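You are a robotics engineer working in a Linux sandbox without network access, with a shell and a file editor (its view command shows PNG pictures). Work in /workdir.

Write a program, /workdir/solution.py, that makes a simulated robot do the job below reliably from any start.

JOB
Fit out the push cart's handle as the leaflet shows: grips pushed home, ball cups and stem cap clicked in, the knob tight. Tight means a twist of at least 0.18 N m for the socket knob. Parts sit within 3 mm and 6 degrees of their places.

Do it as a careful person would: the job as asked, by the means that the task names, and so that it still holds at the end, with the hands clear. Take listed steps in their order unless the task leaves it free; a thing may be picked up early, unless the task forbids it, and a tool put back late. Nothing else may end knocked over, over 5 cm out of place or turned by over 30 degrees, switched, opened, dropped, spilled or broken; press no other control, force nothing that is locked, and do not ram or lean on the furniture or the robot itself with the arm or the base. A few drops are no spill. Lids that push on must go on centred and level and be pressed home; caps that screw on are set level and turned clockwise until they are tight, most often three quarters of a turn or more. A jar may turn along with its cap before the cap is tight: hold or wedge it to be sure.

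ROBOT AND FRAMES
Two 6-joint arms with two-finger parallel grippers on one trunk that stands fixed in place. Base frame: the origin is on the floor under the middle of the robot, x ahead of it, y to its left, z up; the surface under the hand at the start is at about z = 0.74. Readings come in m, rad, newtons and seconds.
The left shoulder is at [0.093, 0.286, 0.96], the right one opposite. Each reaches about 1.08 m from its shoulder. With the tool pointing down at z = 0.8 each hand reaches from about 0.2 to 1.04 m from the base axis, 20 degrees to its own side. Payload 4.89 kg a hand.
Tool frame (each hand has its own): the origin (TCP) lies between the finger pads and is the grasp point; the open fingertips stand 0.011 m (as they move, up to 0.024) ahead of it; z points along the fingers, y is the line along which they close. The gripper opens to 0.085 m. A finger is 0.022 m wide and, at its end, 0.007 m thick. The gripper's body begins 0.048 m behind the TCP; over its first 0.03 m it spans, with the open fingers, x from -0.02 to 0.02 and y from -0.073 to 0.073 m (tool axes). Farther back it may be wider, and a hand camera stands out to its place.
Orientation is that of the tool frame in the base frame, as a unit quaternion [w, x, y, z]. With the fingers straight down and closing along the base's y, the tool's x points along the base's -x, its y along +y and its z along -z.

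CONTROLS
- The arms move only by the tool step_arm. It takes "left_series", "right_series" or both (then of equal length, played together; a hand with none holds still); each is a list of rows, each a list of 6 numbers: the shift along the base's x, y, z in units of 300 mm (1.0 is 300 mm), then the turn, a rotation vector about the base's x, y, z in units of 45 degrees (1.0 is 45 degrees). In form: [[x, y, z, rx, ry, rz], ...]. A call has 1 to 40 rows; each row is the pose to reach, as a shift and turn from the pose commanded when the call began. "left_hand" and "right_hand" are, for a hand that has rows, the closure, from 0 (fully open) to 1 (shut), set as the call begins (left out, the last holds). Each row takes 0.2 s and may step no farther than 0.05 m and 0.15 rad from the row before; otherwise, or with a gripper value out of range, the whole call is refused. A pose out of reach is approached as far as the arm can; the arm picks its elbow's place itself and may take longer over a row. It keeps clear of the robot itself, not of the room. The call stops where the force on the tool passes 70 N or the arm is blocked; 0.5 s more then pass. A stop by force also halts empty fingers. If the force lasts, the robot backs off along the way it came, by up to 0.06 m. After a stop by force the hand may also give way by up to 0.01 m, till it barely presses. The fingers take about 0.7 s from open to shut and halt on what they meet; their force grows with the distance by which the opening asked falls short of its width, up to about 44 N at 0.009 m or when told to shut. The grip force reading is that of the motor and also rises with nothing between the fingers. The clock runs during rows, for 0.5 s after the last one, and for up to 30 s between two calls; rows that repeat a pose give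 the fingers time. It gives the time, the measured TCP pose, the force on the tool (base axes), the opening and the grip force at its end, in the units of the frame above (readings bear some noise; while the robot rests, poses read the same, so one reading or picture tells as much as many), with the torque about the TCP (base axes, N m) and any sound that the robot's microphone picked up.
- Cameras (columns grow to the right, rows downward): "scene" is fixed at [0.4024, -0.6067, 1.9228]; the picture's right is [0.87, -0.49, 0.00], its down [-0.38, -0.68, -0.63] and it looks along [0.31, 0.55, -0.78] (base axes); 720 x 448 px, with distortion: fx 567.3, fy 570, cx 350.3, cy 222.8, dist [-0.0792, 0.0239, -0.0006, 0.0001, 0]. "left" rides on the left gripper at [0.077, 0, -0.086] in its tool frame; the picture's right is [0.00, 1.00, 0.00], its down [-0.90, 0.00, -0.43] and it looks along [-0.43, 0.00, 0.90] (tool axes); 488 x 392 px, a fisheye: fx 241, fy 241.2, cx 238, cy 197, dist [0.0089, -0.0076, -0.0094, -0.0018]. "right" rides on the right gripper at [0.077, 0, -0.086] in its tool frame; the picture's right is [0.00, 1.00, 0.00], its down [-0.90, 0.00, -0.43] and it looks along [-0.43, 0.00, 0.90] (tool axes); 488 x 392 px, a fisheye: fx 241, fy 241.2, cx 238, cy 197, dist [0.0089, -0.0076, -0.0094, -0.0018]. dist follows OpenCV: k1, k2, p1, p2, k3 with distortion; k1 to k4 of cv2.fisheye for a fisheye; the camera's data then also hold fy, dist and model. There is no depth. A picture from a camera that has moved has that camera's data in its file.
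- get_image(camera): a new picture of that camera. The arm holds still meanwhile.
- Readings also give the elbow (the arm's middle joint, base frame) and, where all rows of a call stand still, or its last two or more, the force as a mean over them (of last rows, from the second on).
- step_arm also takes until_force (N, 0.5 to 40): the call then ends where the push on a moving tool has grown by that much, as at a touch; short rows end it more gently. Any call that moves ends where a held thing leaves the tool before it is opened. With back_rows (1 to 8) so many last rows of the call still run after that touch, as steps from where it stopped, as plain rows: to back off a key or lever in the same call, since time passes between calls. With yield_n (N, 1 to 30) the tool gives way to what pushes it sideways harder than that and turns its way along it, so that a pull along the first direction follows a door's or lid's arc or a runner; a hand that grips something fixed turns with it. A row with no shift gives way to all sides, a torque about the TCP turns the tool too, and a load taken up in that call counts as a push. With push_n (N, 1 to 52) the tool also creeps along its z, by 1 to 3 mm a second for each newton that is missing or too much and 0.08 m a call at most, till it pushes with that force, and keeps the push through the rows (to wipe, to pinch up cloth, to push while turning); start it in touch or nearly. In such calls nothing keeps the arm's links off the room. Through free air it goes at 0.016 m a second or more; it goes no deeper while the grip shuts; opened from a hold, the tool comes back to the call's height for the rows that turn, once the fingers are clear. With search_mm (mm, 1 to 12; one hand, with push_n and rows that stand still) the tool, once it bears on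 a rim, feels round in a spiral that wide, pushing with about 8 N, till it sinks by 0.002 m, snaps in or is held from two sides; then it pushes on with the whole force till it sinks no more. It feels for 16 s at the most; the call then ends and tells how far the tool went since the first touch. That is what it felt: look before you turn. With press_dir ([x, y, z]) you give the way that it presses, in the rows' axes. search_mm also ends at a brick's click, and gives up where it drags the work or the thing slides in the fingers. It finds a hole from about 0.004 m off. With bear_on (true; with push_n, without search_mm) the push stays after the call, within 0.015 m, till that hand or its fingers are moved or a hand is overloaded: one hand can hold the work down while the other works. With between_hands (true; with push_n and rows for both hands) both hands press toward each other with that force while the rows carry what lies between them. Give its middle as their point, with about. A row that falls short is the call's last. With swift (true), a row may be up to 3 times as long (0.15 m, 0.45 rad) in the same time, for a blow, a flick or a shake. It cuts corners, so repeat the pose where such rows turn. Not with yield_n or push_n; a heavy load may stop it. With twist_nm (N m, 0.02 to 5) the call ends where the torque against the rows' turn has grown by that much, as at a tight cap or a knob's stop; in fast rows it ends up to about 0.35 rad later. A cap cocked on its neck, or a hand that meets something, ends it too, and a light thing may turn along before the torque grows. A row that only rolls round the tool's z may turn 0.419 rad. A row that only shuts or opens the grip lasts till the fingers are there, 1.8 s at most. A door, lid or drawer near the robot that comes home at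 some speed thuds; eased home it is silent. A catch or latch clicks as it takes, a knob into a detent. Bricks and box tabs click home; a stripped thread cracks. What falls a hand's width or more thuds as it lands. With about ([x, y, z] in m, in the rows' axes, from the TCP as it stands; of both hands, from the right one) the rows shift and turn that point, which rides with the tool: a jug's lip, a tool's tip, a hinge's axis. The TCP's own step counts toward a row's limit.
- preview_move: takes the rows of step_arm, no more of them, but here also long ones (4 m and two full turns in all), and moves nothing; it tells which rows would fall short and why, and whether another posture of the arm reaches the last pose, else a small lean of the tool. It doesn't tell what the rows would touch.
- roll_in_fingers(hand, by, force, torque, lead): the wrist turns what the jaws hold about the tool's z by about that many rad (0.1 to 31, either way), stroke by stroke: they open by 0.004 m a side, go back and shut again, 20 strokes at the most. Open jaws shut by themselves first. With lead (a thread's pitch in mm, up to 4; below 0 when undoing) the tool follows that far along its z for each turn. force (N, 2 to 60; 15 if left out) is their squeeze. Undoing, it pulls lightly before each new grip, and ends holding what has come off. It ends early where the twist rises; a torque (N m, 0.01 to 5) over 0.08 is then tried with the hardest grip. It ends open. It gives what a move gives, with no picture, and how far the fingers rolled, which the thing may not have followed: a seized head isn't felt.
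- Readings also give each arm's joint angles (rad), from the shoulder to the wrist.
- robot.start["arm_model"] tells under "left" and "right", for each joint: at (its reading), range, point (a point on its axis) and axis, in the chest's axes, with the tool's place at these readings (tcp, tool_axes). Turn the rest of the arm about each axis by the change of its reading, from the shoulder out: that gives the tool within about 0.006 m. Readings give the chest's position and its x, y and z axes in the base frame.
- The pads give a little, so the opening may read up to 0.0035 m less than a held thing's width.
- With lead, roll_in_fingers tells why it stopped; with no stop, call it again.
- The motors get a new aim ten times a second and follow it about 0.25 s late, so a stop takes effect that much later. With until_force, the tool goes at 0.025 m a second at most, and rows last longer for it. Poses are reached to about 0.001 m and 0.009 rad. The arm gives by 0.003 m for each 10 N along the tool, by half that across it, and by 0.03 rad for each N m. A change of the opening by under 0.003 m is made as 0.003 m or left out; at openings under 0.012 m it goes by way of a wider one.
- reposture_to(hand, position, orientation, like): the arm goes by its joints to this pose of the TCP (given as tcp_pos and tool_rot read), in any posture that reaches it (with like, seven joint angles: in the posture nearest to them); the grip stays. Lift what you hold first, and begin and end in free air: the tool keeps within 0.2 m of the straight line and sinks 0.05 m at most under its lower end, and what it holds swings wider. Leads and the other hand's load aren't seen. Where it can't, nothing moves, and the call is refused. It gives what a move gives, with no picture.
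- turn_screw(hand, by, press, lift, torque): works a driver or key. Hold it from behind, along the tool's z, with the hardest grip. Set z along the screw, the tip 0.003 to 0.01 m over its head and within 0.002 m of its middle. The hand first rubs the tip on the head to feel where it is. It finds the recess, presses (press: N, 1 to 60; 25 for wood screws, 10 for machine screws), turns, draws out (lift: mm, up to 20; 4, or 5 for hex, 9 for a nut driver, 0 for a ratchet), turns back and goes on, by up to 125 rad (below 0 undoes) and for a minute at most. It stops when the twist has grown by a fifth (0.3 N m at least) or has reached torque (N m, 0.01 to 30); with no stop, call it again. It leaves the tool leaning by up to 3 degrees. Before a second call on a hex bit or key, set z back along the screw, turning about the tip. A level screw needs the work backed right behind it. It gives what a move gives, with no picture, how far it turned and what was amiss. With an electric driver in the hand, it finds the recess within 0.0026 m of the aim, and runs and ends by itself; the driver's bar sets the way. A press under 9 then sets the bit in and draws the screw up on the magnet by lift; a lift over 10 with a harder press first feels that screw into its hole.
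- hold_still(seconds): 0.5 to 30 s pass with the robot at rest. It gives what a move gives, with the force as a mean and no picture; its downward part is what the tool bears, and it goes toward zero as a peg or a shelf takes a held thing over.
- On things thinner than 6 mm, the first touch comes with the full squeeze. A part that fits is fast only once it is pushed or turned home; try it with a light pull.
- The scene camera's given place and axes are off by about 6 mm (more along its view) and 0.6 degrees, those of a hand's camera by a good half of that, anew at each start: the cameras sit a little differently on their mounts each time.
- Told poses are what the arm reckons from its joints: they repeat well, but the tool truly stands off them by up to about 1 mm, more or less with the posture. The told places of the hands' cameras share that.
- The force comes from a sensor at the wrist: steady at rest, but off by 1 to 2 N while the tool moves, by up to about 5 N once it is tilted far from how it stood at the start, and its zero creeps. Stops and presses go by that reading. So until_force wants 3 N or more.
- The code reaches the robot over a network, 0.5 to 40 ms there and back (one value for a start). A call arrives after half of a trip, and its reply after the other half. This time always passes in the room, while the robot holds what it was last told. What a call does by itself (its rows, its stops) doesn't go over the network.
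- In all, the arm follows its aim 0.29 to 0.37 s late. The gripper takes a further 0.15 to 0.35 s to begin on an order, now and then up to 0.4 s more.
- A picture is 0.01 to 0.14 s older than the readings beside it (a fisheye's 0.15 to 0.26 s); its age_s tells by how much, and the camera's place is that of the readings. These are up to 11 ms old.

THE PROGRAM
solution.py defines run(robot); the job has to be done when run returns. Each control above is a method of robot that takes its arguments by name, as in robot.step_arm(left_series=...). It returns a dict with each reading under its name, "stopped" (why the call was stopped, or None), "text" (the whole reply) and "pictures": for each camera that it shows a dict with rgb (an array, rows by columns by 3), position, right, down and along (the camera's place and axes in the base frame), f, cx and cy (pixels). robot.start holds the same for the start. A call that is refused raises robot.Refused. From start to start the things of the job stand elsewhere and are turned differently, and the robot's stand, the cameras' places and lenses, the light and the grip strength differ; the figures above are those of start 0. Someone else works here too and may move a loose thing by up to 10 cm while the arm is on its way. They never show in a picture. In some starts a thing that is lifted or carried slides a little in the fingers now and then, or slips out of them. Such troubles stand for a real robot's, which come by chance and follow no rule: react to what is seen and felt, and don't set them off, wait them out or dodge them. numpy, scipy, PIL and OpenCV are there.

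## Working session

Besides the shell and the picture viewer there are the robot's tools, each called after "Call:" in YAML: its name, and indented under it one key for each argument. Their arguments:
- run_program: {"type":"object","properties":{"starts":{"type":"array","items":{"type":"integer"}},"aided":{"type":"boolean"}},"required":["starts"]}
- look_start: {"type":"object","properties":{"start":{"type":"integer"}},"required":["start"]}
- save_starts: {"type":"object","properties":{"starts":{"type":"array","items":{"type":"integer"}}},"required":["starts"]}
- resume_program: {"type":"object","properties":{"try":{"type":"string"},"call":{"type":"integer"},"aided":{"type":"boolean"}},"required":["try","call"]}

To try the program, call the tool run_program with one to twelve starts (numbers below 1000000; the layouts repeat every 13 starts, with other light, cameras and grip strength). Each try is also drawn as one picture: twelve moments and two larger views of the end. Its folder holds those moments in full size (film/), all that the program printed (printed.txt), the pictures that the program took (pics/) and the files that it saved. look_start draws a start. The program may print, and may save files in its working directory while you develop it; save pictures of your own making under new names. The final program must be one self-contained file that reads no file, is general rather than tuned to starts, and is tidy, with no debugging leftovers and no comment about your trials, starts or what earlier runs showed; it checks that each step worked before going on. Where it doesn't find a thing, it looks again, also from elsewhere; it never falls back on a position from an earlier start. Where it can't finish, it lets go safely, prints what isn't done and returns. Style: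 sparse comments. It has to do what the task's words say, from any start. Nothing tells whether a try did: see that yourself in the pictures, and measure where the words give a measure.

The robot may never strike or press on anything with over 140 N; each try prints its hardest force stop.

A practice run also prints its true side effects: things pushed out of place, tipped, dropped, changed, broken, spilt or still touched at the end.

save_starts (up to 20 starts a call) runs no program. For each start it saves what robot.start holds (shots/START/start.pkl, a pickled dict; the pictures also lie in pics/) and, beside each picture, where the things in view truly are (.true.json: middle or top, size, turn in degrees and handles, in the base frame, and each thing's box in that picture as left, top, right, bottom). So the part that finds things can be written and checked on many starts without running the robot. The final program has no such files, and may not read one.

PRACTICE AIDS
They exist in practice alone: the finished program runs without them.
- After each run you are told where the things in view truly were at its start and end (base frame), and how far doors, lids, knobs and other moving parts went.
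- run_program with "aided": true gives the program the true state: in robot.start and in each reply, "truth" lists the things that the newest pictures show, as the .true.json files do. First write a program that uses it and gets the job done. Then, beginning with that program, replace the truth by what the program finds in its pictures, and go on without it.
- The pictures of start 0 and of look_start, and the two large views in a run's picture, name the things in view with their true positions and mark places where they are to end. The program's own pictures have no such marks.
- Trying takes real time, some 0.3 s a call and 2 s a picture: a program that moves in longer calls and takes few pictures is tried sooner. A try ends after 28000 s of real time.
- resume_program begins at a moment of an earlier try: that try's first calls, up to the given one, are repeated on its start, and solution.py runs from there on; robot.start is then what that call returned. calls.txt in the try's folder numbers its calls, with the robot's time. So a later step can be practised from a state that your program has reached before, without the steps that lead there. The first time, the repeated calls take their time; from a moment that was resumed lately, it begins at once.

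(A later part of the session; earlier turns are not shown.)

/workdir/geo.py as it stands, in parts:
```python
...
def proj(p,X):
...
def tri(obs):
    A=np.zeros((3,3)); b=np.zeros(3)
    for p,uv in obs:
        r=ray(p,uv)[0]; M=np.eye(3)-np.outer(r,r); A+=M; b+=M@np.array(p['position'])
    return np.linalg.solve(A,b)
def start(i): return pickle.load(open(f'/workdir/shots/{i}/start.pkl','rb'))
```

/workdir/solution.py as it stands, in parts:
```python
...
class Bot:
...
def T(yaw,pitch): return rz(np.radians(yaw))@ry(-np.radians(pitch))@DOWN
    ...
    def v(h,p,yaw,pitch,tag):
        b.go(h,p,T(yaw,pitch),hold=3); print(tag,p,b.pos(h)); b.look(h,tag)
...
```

Call:
run_program:
  starts: [0]
  aided: true

```text
start 0: the program ran to its end; ended at 68 s after 57 calls; force stops 0; side effects: none; picture: runs/003_start0/film.png
truly, at the start (base frame, m): foam grip middle [0.72, 0.267, 0.756], turned -89.0 degrees; foam grip middle [0.665, 0.103, 0.756], turned -57.0 degrees; golf ball middle [0.942, 0.435, 0.77], turned -86.0 degrees; golf ball middle [0.946, 0.377, 0.77], turned -86.0 degrees; golf ball middle [0.95, 0.319, 0.77], turned -86.0 degrees; golf tee middle [0.938, -0.14, 0.772], turned -65.0 degrees; golf tee middle [0.954, -0.172, 0.772], turned -65.0 degrees; golf tee middle [0.969, -0.205, 0.772], turned -65.0 degrees; score pencil middle [0.982, -0.237, 0.789], turned -65.0 degrees; club brush middle [0.919, -0.102, 0.793], turned -65.0 degrees; console lid middle [0.772, 0.462, 0.752], turned -93.0 degrees; drink holder middle [0.67, 0.393, 0.768], turned -78.0 degrees; umbrella socket middle [0.838, -0.156, 0.758], turned -116.0 degrees; umbrella tube middle [0.746, -0.277, 0.795], turned -98.0 degrees; stem cap middle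 [0.658, 0.238, 0.747], turned -56.0 degrees; ball cup middle [0.908, 0.513, 0.751], turned -106.0 degrees
truly, at the end (base frame, m): foam grip middle [0.72, 0.267, 0.756], turned -89.0 degrees; foam grip middle [0.665, 0.103, 0.756], turned -57.0 degrees; golf ball middle [0.942, 0.435, 0.77], turned -86.0 degrees; golf ball middle [0.946, 0.377, 0.77], turned -86.0 degrees; golf ball middle [0.95, 0.319, 0.77], turned -86.0 degrees; golf tee middle [0.938, -0.14, 0.772], turned -65.0 degrees; golf tee middle [0.954, -0.172, 0.772], turned -65.0 degrees; golf tee middle [0.969, -0.205, 0.772], turned -65.0 degrees; score pencil middle [0.982, -0.237, 0.789], turned -65.0 degrees; club brush middle [0.919, -0.102, 0.793], turned -65.0 degrees; console lid middle [0.772, 0.462, 0.752], turned -93.0 degrees; drink holder middle [0.67, 0.393, 0.768], turned -78.0 degrees; umbrella socket middle [0.838, -0.156, 0.758], turned -116.0 degrees; umbrella tube middle [0.746, -0.277, 0.795], turned -98.0 degrees; stem cap middle [0.658, 0.238, 0.747], turned -56.0 degrees; ball cup middle [0.908, 0.513, 0.751], turned -106.0 degrees
leaf [1.1, 0.28, 0.95] [1.1003 0.2797 0.9494]
leaf [1.085, 0.18, 0.95] [1.0846 0.1798 0.9506]
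leaf [1.06, 0.08, 0.94] [1.0597 0.0803 0.9393]
leaf [1.045, 0.06, 0.86] [1.0455 0.0599 0.86  ]
leaf [1.03, 0.02, 0.86] [1.0291 0.0195 0.8608]
con [0.86, 0.22, 0.85] [0.8601 0.2203 0.8507]
con [0.86, 0.14, 0.85] [0.8599 0.1401 0.8498]
con [0.86, 0.06, 0.85] [0.8601 0.0602 0.8501]
con [0.94, 0.2, 0.85] [0.9405 0.2    0.8498]
con [0.94, 0.1, 0.85] [0.9399 0.0995 0.8503]
con [0.94, 0.02, 0.85] [0.9399 0.02   0.8501]
con [0.92, -0.04, 0.85] [ 0.92   -0.0395  0.8497]
con [0.88, 0.15, 0.86] [0.8804 0.1502 0.8603]
con [0.88, 0.2, 0.86] [0.8797 0.1747 0.8603]
con [0.84, 0.12, 0.86] [0.8775 0.1711 0.8603]
con [0.86, 0.15, 0.88] [0.8785 0.1708 0.8602]
con [0.8, 0.12, 0.86] [0.8779 0.1699 0.8602]
con [0.76, 0.1, 0.84] [0.877  0.1681 0.8605]
con [0.78, 0.24, 0.84] [0.7797 0.2405 0.8395]
con [0.88, 0.28, 0.83] [0.8796 0.2797 0.8298]
conR [0.86, -0.06, 0.86] [ 0.8602 -0.0605  0.8602]
conR [0.92, -0.03, 0.86] [ 0.9199 -0.0294  0.8598]
conR [0.8, 0.0, 0.85] [ 7.997e-01 -5.000e-04  8.502e-01]
conR [0.78, -0.03, 0.84] [ 0.7805 -0.0302  0.8397]
conR [0.86, -0.1, 0.87] [ 0.8597 -0.0997  0.8697]
```

```bash
cd /workdir; python3 -c "
import pickle,cv2,numpy as np
from geo import *
V=pickle.load(open('runs/003_start0/views.pkl','rb'))
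def rect(v,res=0.0003):
    o=np.array([1.0725,0.385,0.74]); ey=np.array([-0.07,-1,0]); ey/=np.linalg.norm(ey)
    up=np.array([0.5,-0.035,0.866])
    a,b=np.meshgrid(np.arange(0,0.50,res),np.arange(0.32,-0.02,-res))
    uv=proj(v,o+a[...,None]*ey+b[...,None]*up).astype(np.float32)
    return cv2.remap(v['rgb'][:,:,::-1],uv[...,0],uv[...,1],cv2.INTER_CUBIC)
cv2.imwrite('v/a.png',np.vstack([np.hstack([cv2.resize(V[i]['rgb'][::-1,::-1,::-1],None,fx=2,fy=2,interpolation=cv2.INTER_CUBIC) for i in r]) for r in ((0,1),(2,4))]))
cv2.imwrite('v/b.png',rect(V[4]))
ims=[v['rgb'][::-1,::-1,::-1] for v in V[5:25]]
cv2.imwrite('v/c.png',np.vstack([np.hstack(ims[j*4:j*4+4]) for j in range(5)]))
"
```

```text
(no output)
```

View /workdir/v/a.png

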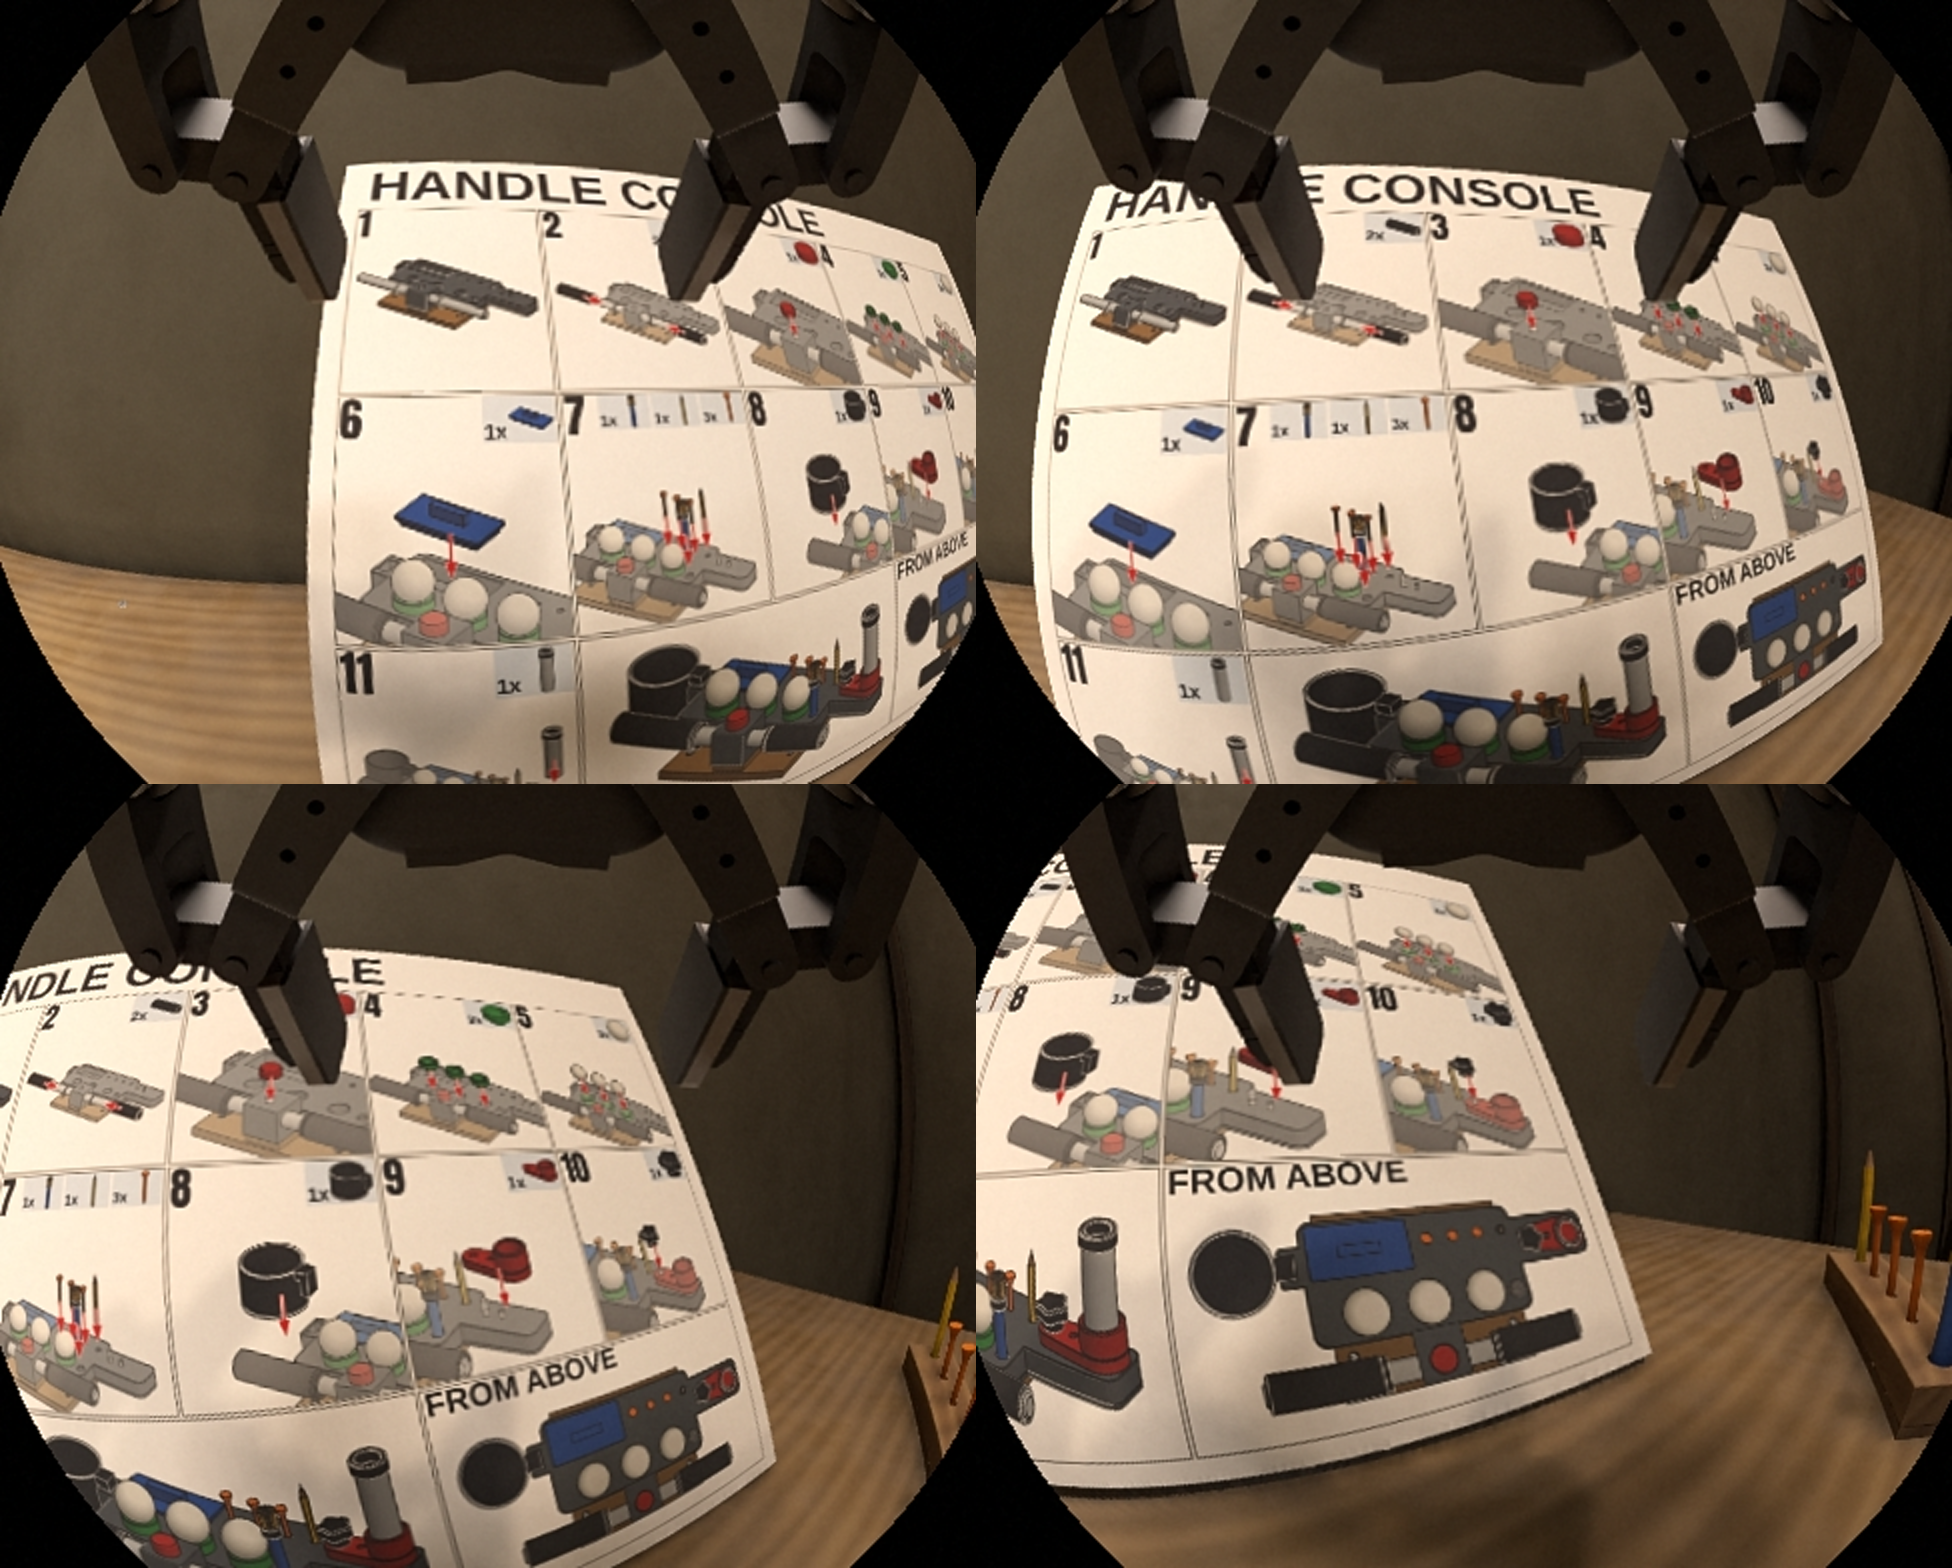

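View /workdir/v/c.png

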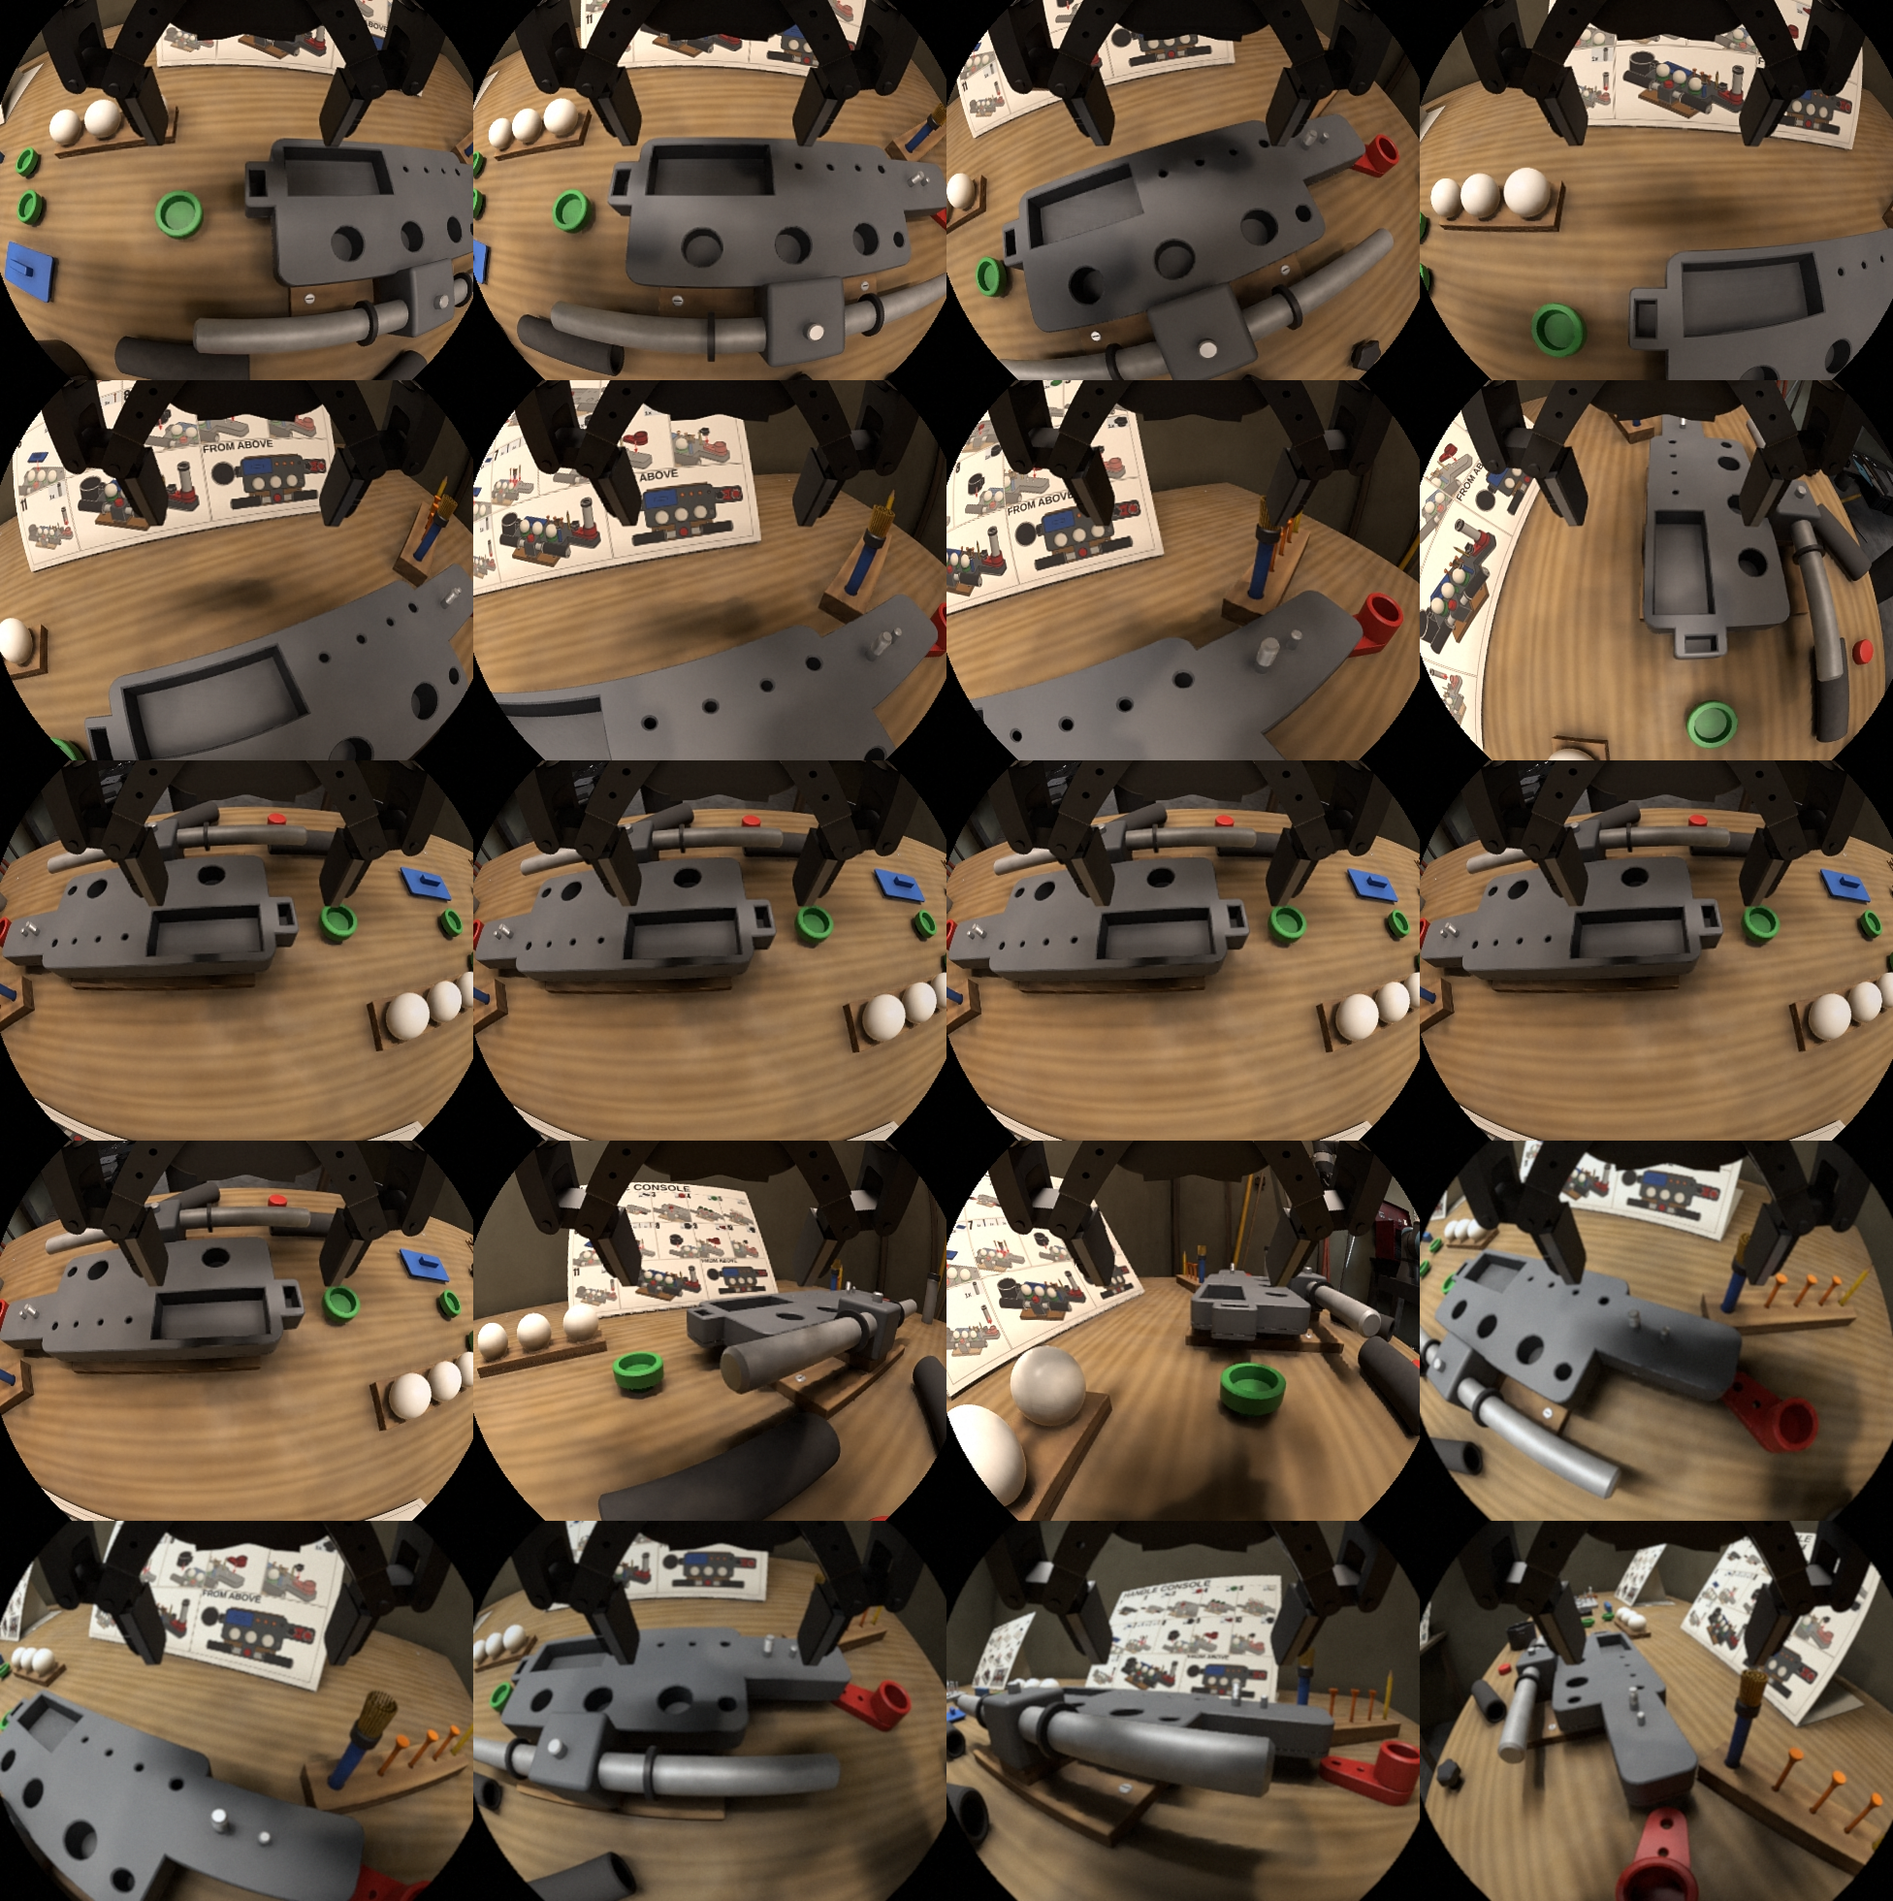

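```bash
cd /workdir; cat >> geo.py <<'E'
def ortho(v,z,x0,x1,y0,y1,res=0.0003,grid=0.02):
    ys,xs=np.meshgrid(np.arange(y1,y0,-res),np.arange(x1,x0,-res))
    uv=proj(v,np.stack([xs,ys,0*xs+z],-1)).astype(np.float32)
    im=cv2.remap(np.ascontiguousarray(v['rgb'][:,:,::-1]),uv[...,0],uv[...,1],cv2.INTER_CUBIC)
    return im
def views(run): return pickle.load(open(f'/workdir/runs/{run}/views.pkl','rb'))
def zoom(v,box=None,k=3,gam=0.7):
    im=np.ascontiguousarray(v['rgb'][:,:,::-1])
    if box: im=im[box[1]:box[3],box[0]:box[2]]
    im=cv2.resize(im,None,fx=k,fy=k,interpolation=cv2.INTER_CUBIC)
    return (255*(im/255.)**gam).astype(np.uint8)
E
python3 -c "
from geo import *
V=views('003_start0')
cv2.imwrite('v/a.png',zoom(V[6]));cv2.imwrite('v/b.png',zoom(V[7]))
"
```

```text
(no output)
```

View /workdir/v/a.png

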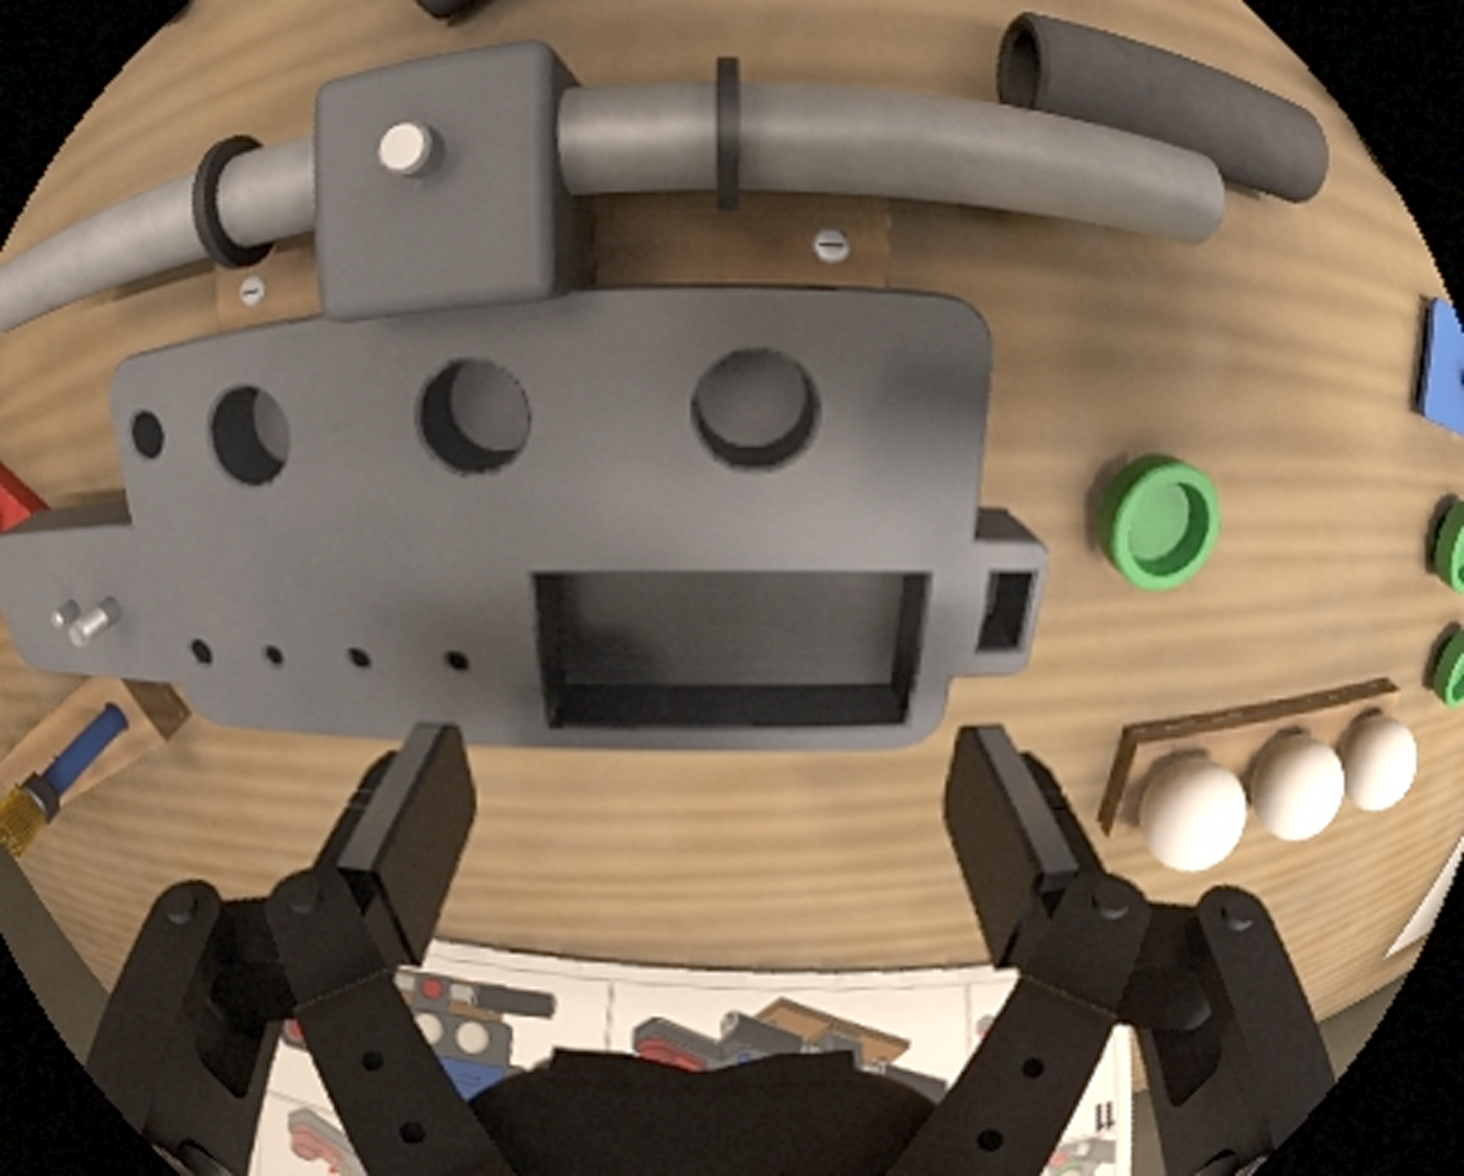

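View /workdir/v/b.png

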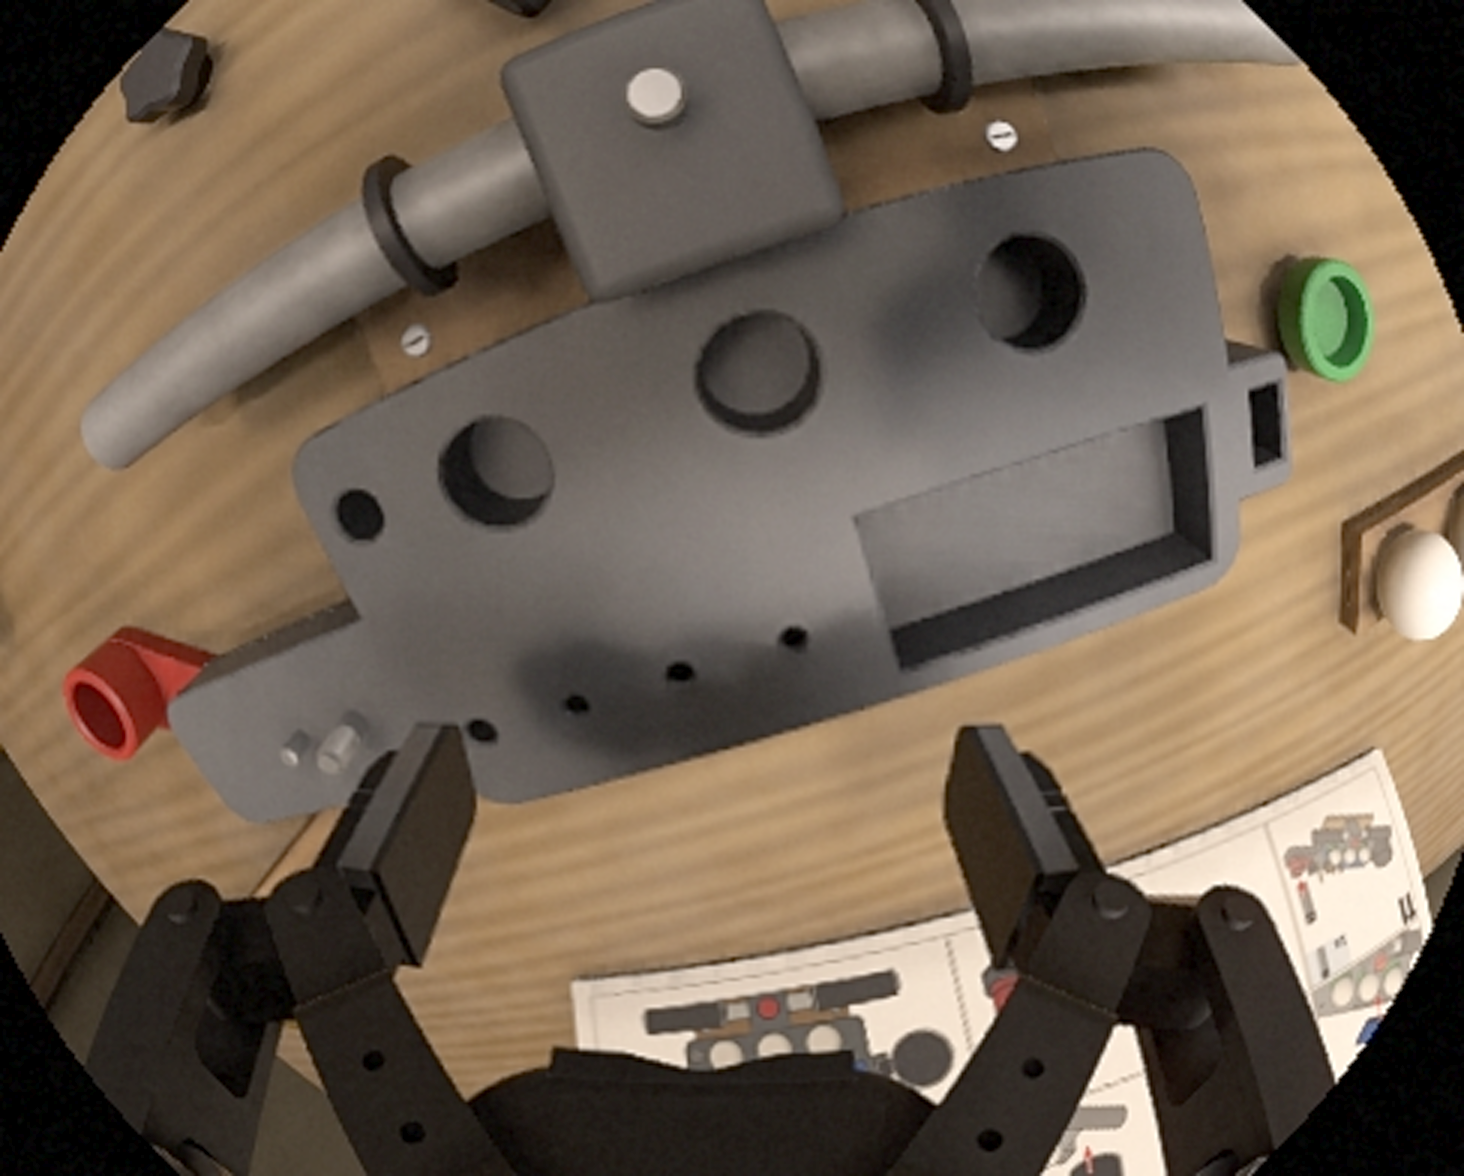

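```bash
cd /workdir; python3 -c "
from geo import *
np.set_printoptions(precision=4,suppress=True)
V=views('003_start0')
P={'pin':((405,147),(655,94)),'c1':((756,408),(1029,292)),'c2':((474,415),(758,372)),'c3':((250,435),(497,471)),'brush':((147,434),(360,514)),
't1':((457,660),(793,637)),'t2':((358,657),(680,672)),'t3':((274,655),(577,704)),'pen':((201,651),(482,731)),
'trayA':((531,572),(853,517)),'trayB':((932,572),(1207,404)),'trayC':((906,722),(1213,560)),'trayD':((548,726),(900,669)),
'slotA':((989,572),(1249,390)),'slotB':((1033,572),(1280,380)),'slotC':((1020,650),(1282,460)),'slotD':((979,651),(1253,470)),
'stud':((79,633),(329,762)),'studb':((110,608),(357,722)),'pin2':((58,620),(291,757)),'scrA':((831,245),(1001,135)),'scrB':((252,290),(416,340)),'cup':((1166,526),(1338,322))}
for k,(a,b) in P.items():
    a=(np.array(a)+.5)/3-.5;b=(np.array(b)+.5)/3-.5
    X=tri([(V[6],a),(V[7],b)]); print(k,X,proj(V[6],X)-a)
"
```

```text
pin [0.7564 0.0877 0.8142] [-0.1335 -0.8206]
c1 [0.8115 0.1492 0.7862] [-0.0083 -0.2878]
c2 [0.8116 0.0875 0.7842] [-0.0452 -0.6054]
c3 [0.8116 0.0262 0.7849] [-0.0677 -0.6067]
brush [ 0.8076 -0.0112  0.7851] [-0.0506 -0.4157]
t1 [0.8728 0.0754 0.7865] [ 0.0147 -0.1304]
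t2 [0.8728 0.0465 0.7865] [ 0.0168 -0.1091]
t3 [0.8734 0.018  0.786 ] [ 0.0146 -0.15  ]
pen [ 0.8739 -0.0118  0.7848] [ 0.0129 -0.1513]
trayA [0.8495 0.0973 0.7844] [-0.0153 -0.4909]
trayB [0.8473 0.19   0.7896] [-0.0295 -0.4641]
trayC [0.8906 0.1896 0.788 ] [0.0097 0.1726]
trayD [0.8897 0.0979 0.7893] [-0.0215 -0.7696]
slotA [0.8466 0.2036 0.7908] [-0.0406 -0.5621]
slotB [0.8462 0.2148 0.7914] [-0.0452 -0.584 ]
slotC [0.8705 0.2182 0.786 ] [-0.0234 -0.2509]
slotD [0.8702 0.2066 0.7863] [-0.0287 -0.3572]
stud [ 0.8617 -0.0522  0.7994] [0.0193 0.1134]
studb [ 0.8579 -0.0438  0.7892] [ 0.006  -0.1518]
pin2 [ 0.8604 -0.0708  0.7934] [-0.0019 -0.2354]
scrA [0.7749 0.1696 0.7493] [-0.0358 -0.6828]
scrB [0.7746 0.0051 0.7469] [-0.0688 -0.4499]
cup [0.8452 0.2741 0.7601] [-0.0076  0.1759]
```

```bash
cd /workdir; python3 -c "
from geo import *
from scipy.spatial.transform import Rotation as Rot
np.set_printoptions(precision=4,suppress=True,linewidth=150)
ims=[]
for i in range(13):
    s=start(i)
    for h in ('left','right'):
        p=s['pictures'][h]; w,x,y,z=s[h+'_tool_rot']; R=Rot.from_quat([x,y,z,w]).as_matrix()
        print(i,h,R.T@(p['position']-s[h+'_tcp_pos']),R.T@p['along'],R.T@p['right'],p['f'],p['cx'],p['cy'],p['dist'],s[h+'_gripper_width'])
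        ims.append(zoom(p,(100,225,380,365),1,0.5))
ims+=[ims[0]*0]*2
cv2.imwrite('v/a.png',np.vstack([np.hstack(ims[j*4:j*4+4]) for j in range(7)]))
"
```

```text
0 left [ 0.0772  0.0004 -0.0863] [-0.4305 -0.0013  0.9026] [-0.002   1.      0.0004] 241.0 238.0 197.0 [ 0.0089 -0.0076 -0.0094 -0.0018] 0.0852
0 right [ 0.0775 -0.0006 -0.0863] [-0.4304 -0.0015  0.9026] [-0.0014  1.      0.0011] 241.0 238.0 197.0 [ 0.0089 -0.0076 -0.0094 -0.0018] 0.0852
1 left [ 0.0763 -0.0003 -0.0866] [-0.4296  0.0019  0.903 ] [ 0.0011  1.     -0.0017] 241.0 238.0 197.0 [ 0.0089 -0.0076 -0.0094 -0.0018] 0.0852
1 right [ 0.0773  0.0003 -0.0859] [-0.4306  0.002   0.9026] [ 0.0022  1.     -0.0012] 241.0 238.0 197.0 [ 0.0089 -0.0076 -0.0094 -0.0018] 0.0852
2 left [ 0.0763 -0.0005 -0.0866] [-0.4294  0.0017  0.9031] [ 0.0017  1.     -0.0011] 241.0 238.0 197.0 [ 0.0089 -0.0076 -0.0094 -0.0018] 0.0851
2 right [ 0.076   0.0004 -0.0864] [-0.43    0.0002  0.9029] [0.0009 1.     0.0002] 241.0 238.0 197.0 [ 0.0089 -0.0076 -0.0094 -0.0018] 0.0851
3 left [ 0.076   0.0002 -0.0863] [-0.4292  0.0016  0.9033] [ 0.0003  1.     -0.0016] 241.0 238.0 197.0 [ 0.0089 -0.0076 -0.0094 -0.0018] 0.0851
3 right [ 0.0769  0.0008 -0.0857] [-0.4284  0.002   0.9035] [ 0.0015  1.     -0.0014] 241.0 238.0 197.0 [ 0.0089 -0.0076 -0.0094 -0.0018] 0.0851
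4 left [ 0.0763 -0.0006 -0.0862] [-0.43    0.0013  0.9029] [ 0.0016  1.     -0.0006] 241.0 238.0 197.0 [ 0.0089 -0.0076 -0.0094 -0.0018] 0.0853
4 right [ 0.0758  0.0004 -0.0863] [-0.4287  0.0008  0.9035] [ 0.0017  1.     -0.0001] 241.0 238.0 197.0 [ 0.0089 -0.0076 -0.0094 -0.0018] 0.0853
5 left [ 0.0771  0.0006 -0.0863] [-0.4308  0.0006  0.9025] [ 0.001   1.     -0.0002] 241.0 238.0 197.0 [ 0.0089 -0.0076 -0.0094 -0.0018] 0.0851
5 right [ 0.0774 -0.0001 -0.0861] [-0.4305  0.0003  0.9025] [ 0.0001  1.     -0.0004] 241.0 238.0 197.0 [ 0.0089 -0.0076 -0.0094 -0.0018] 0.0851
6 left [ 0.0776 -0.0001 -0.0863] [-0.4299 -0.0015  0.9029] [-0.001   1.      0.0013] 241.0 238.0 197.0 [ 0.0089 -0.0076 -0.0094 -0.0018] 0.0852
6 right [ 0.0768 -0.0008 -0.0861] [-0.4308 -0.0019  0.9025] [-0.0014  1.      0.0015] 241.0 238.0 197.0 [ 0.0089 -0.0076 -0.0094 -0.0018] 0.0852
7 left [ 0.0771 -0.0007 -0.0863] [-0.4307  0.0024  0.9024] [ 0.0013  1.     -0.002 ] 241.0 238.0 197.0 [ 0.0089 -0.0076 -0.0094 -0.0018] 0.0852
7 right [ 0.0763 -0.0001 -0.0863] [-0.4302  0.0021  0.9027] [ 0.0007  1.     -0.002 ] 241.0 238.0 197.0 [ 0.0089 -0.0076 -0.0094 -0.0018] 0.0852
8 left [ 0.0762  0.0003 -0.0862] [-0.43   -0.0007  0.9029] [0.0002 1.     0.0008] 241.0 238.0 197.0 [ 0.0089 -0.0076 -0.0094 -0.0018] 0.0852
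8 right [ 0.0771  0.0007 -0.0858] [-0.4291 -0.0015  0.9033] [-0.0014  1.      0.0009] 241.0 238.0 197.0 [ 0.0089 -0.0076 -0.0094 -0.0018] 0.0852
9 left [ 0.0772 -0.0007 -0.0862] [-0.4302  0.0007  0.9027] [ 0.0011  1.     -0.0002] 241.0 238.0 197.0 [ 0.0089 -0.0076 -0.0094 -0.0018] 0.0852
9 right [ 0.0764 -0.0003 -0.086 ] [-0.4294  0.0013  0.9031] [ 0.0015  1.     -0.0006] 241.0 238.0 197.0 [ 0.0089 -0.0076 -0.0094 -0.0018] 0.0852
10 left [ 0.0774 -0.0007 -0.0863] [-0.4307 -0.0006  0.9025] [0.0021 1.     0.0017] 241.0 238.0 197.0 [ 0.0089 -0.0076 -0.0094 -0.0018] 0.0853
10 right [ 0.0764 -0.0004 -0.0862] [-0.4309 -0.0015  0.9024] [0.     1.     0.0017] 241.0 238.0 197.0 [ 0.0089 -0.0076 -0.0094 -0.0018] 0.0853
11 left [ 0.0775 -0.0007 -0.0862] [-0.4301 -0.0007  0.9029] [-0.0003  1.      0.0007] 241.0 238.0 197.0 [ 0.0089 -0.0076 -0.0094 -0.0018] 0.0851
11 right [ 0.0763 -0.0005 -0.0859] [-0.4305 -0.0005  0.9026] [-0.0004  1.      0.0004] 241.0 238.0 197.0 [ 0.0089 -0.0076 -0.0094 -0.0018] 0.0851
12 left [ 0.0773 -0.0002 -0.0864] [-0.4302  0.0007  0.9028] [0.002  1.     0.0002] 241.0 238.0 197.0 [ 0.0089 -0.0076 -0.0094 -0.0018] 0.0851
12 right [ 0.0767 -0.0007 -0.0859] [-0.4292  0.0008  0.9032] [ 0.0007  1.     -0.0005] 241.0 238.0 197.0 [ 0.0089 -0.0076 -0.0094 -0.0018] 0.0851
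```

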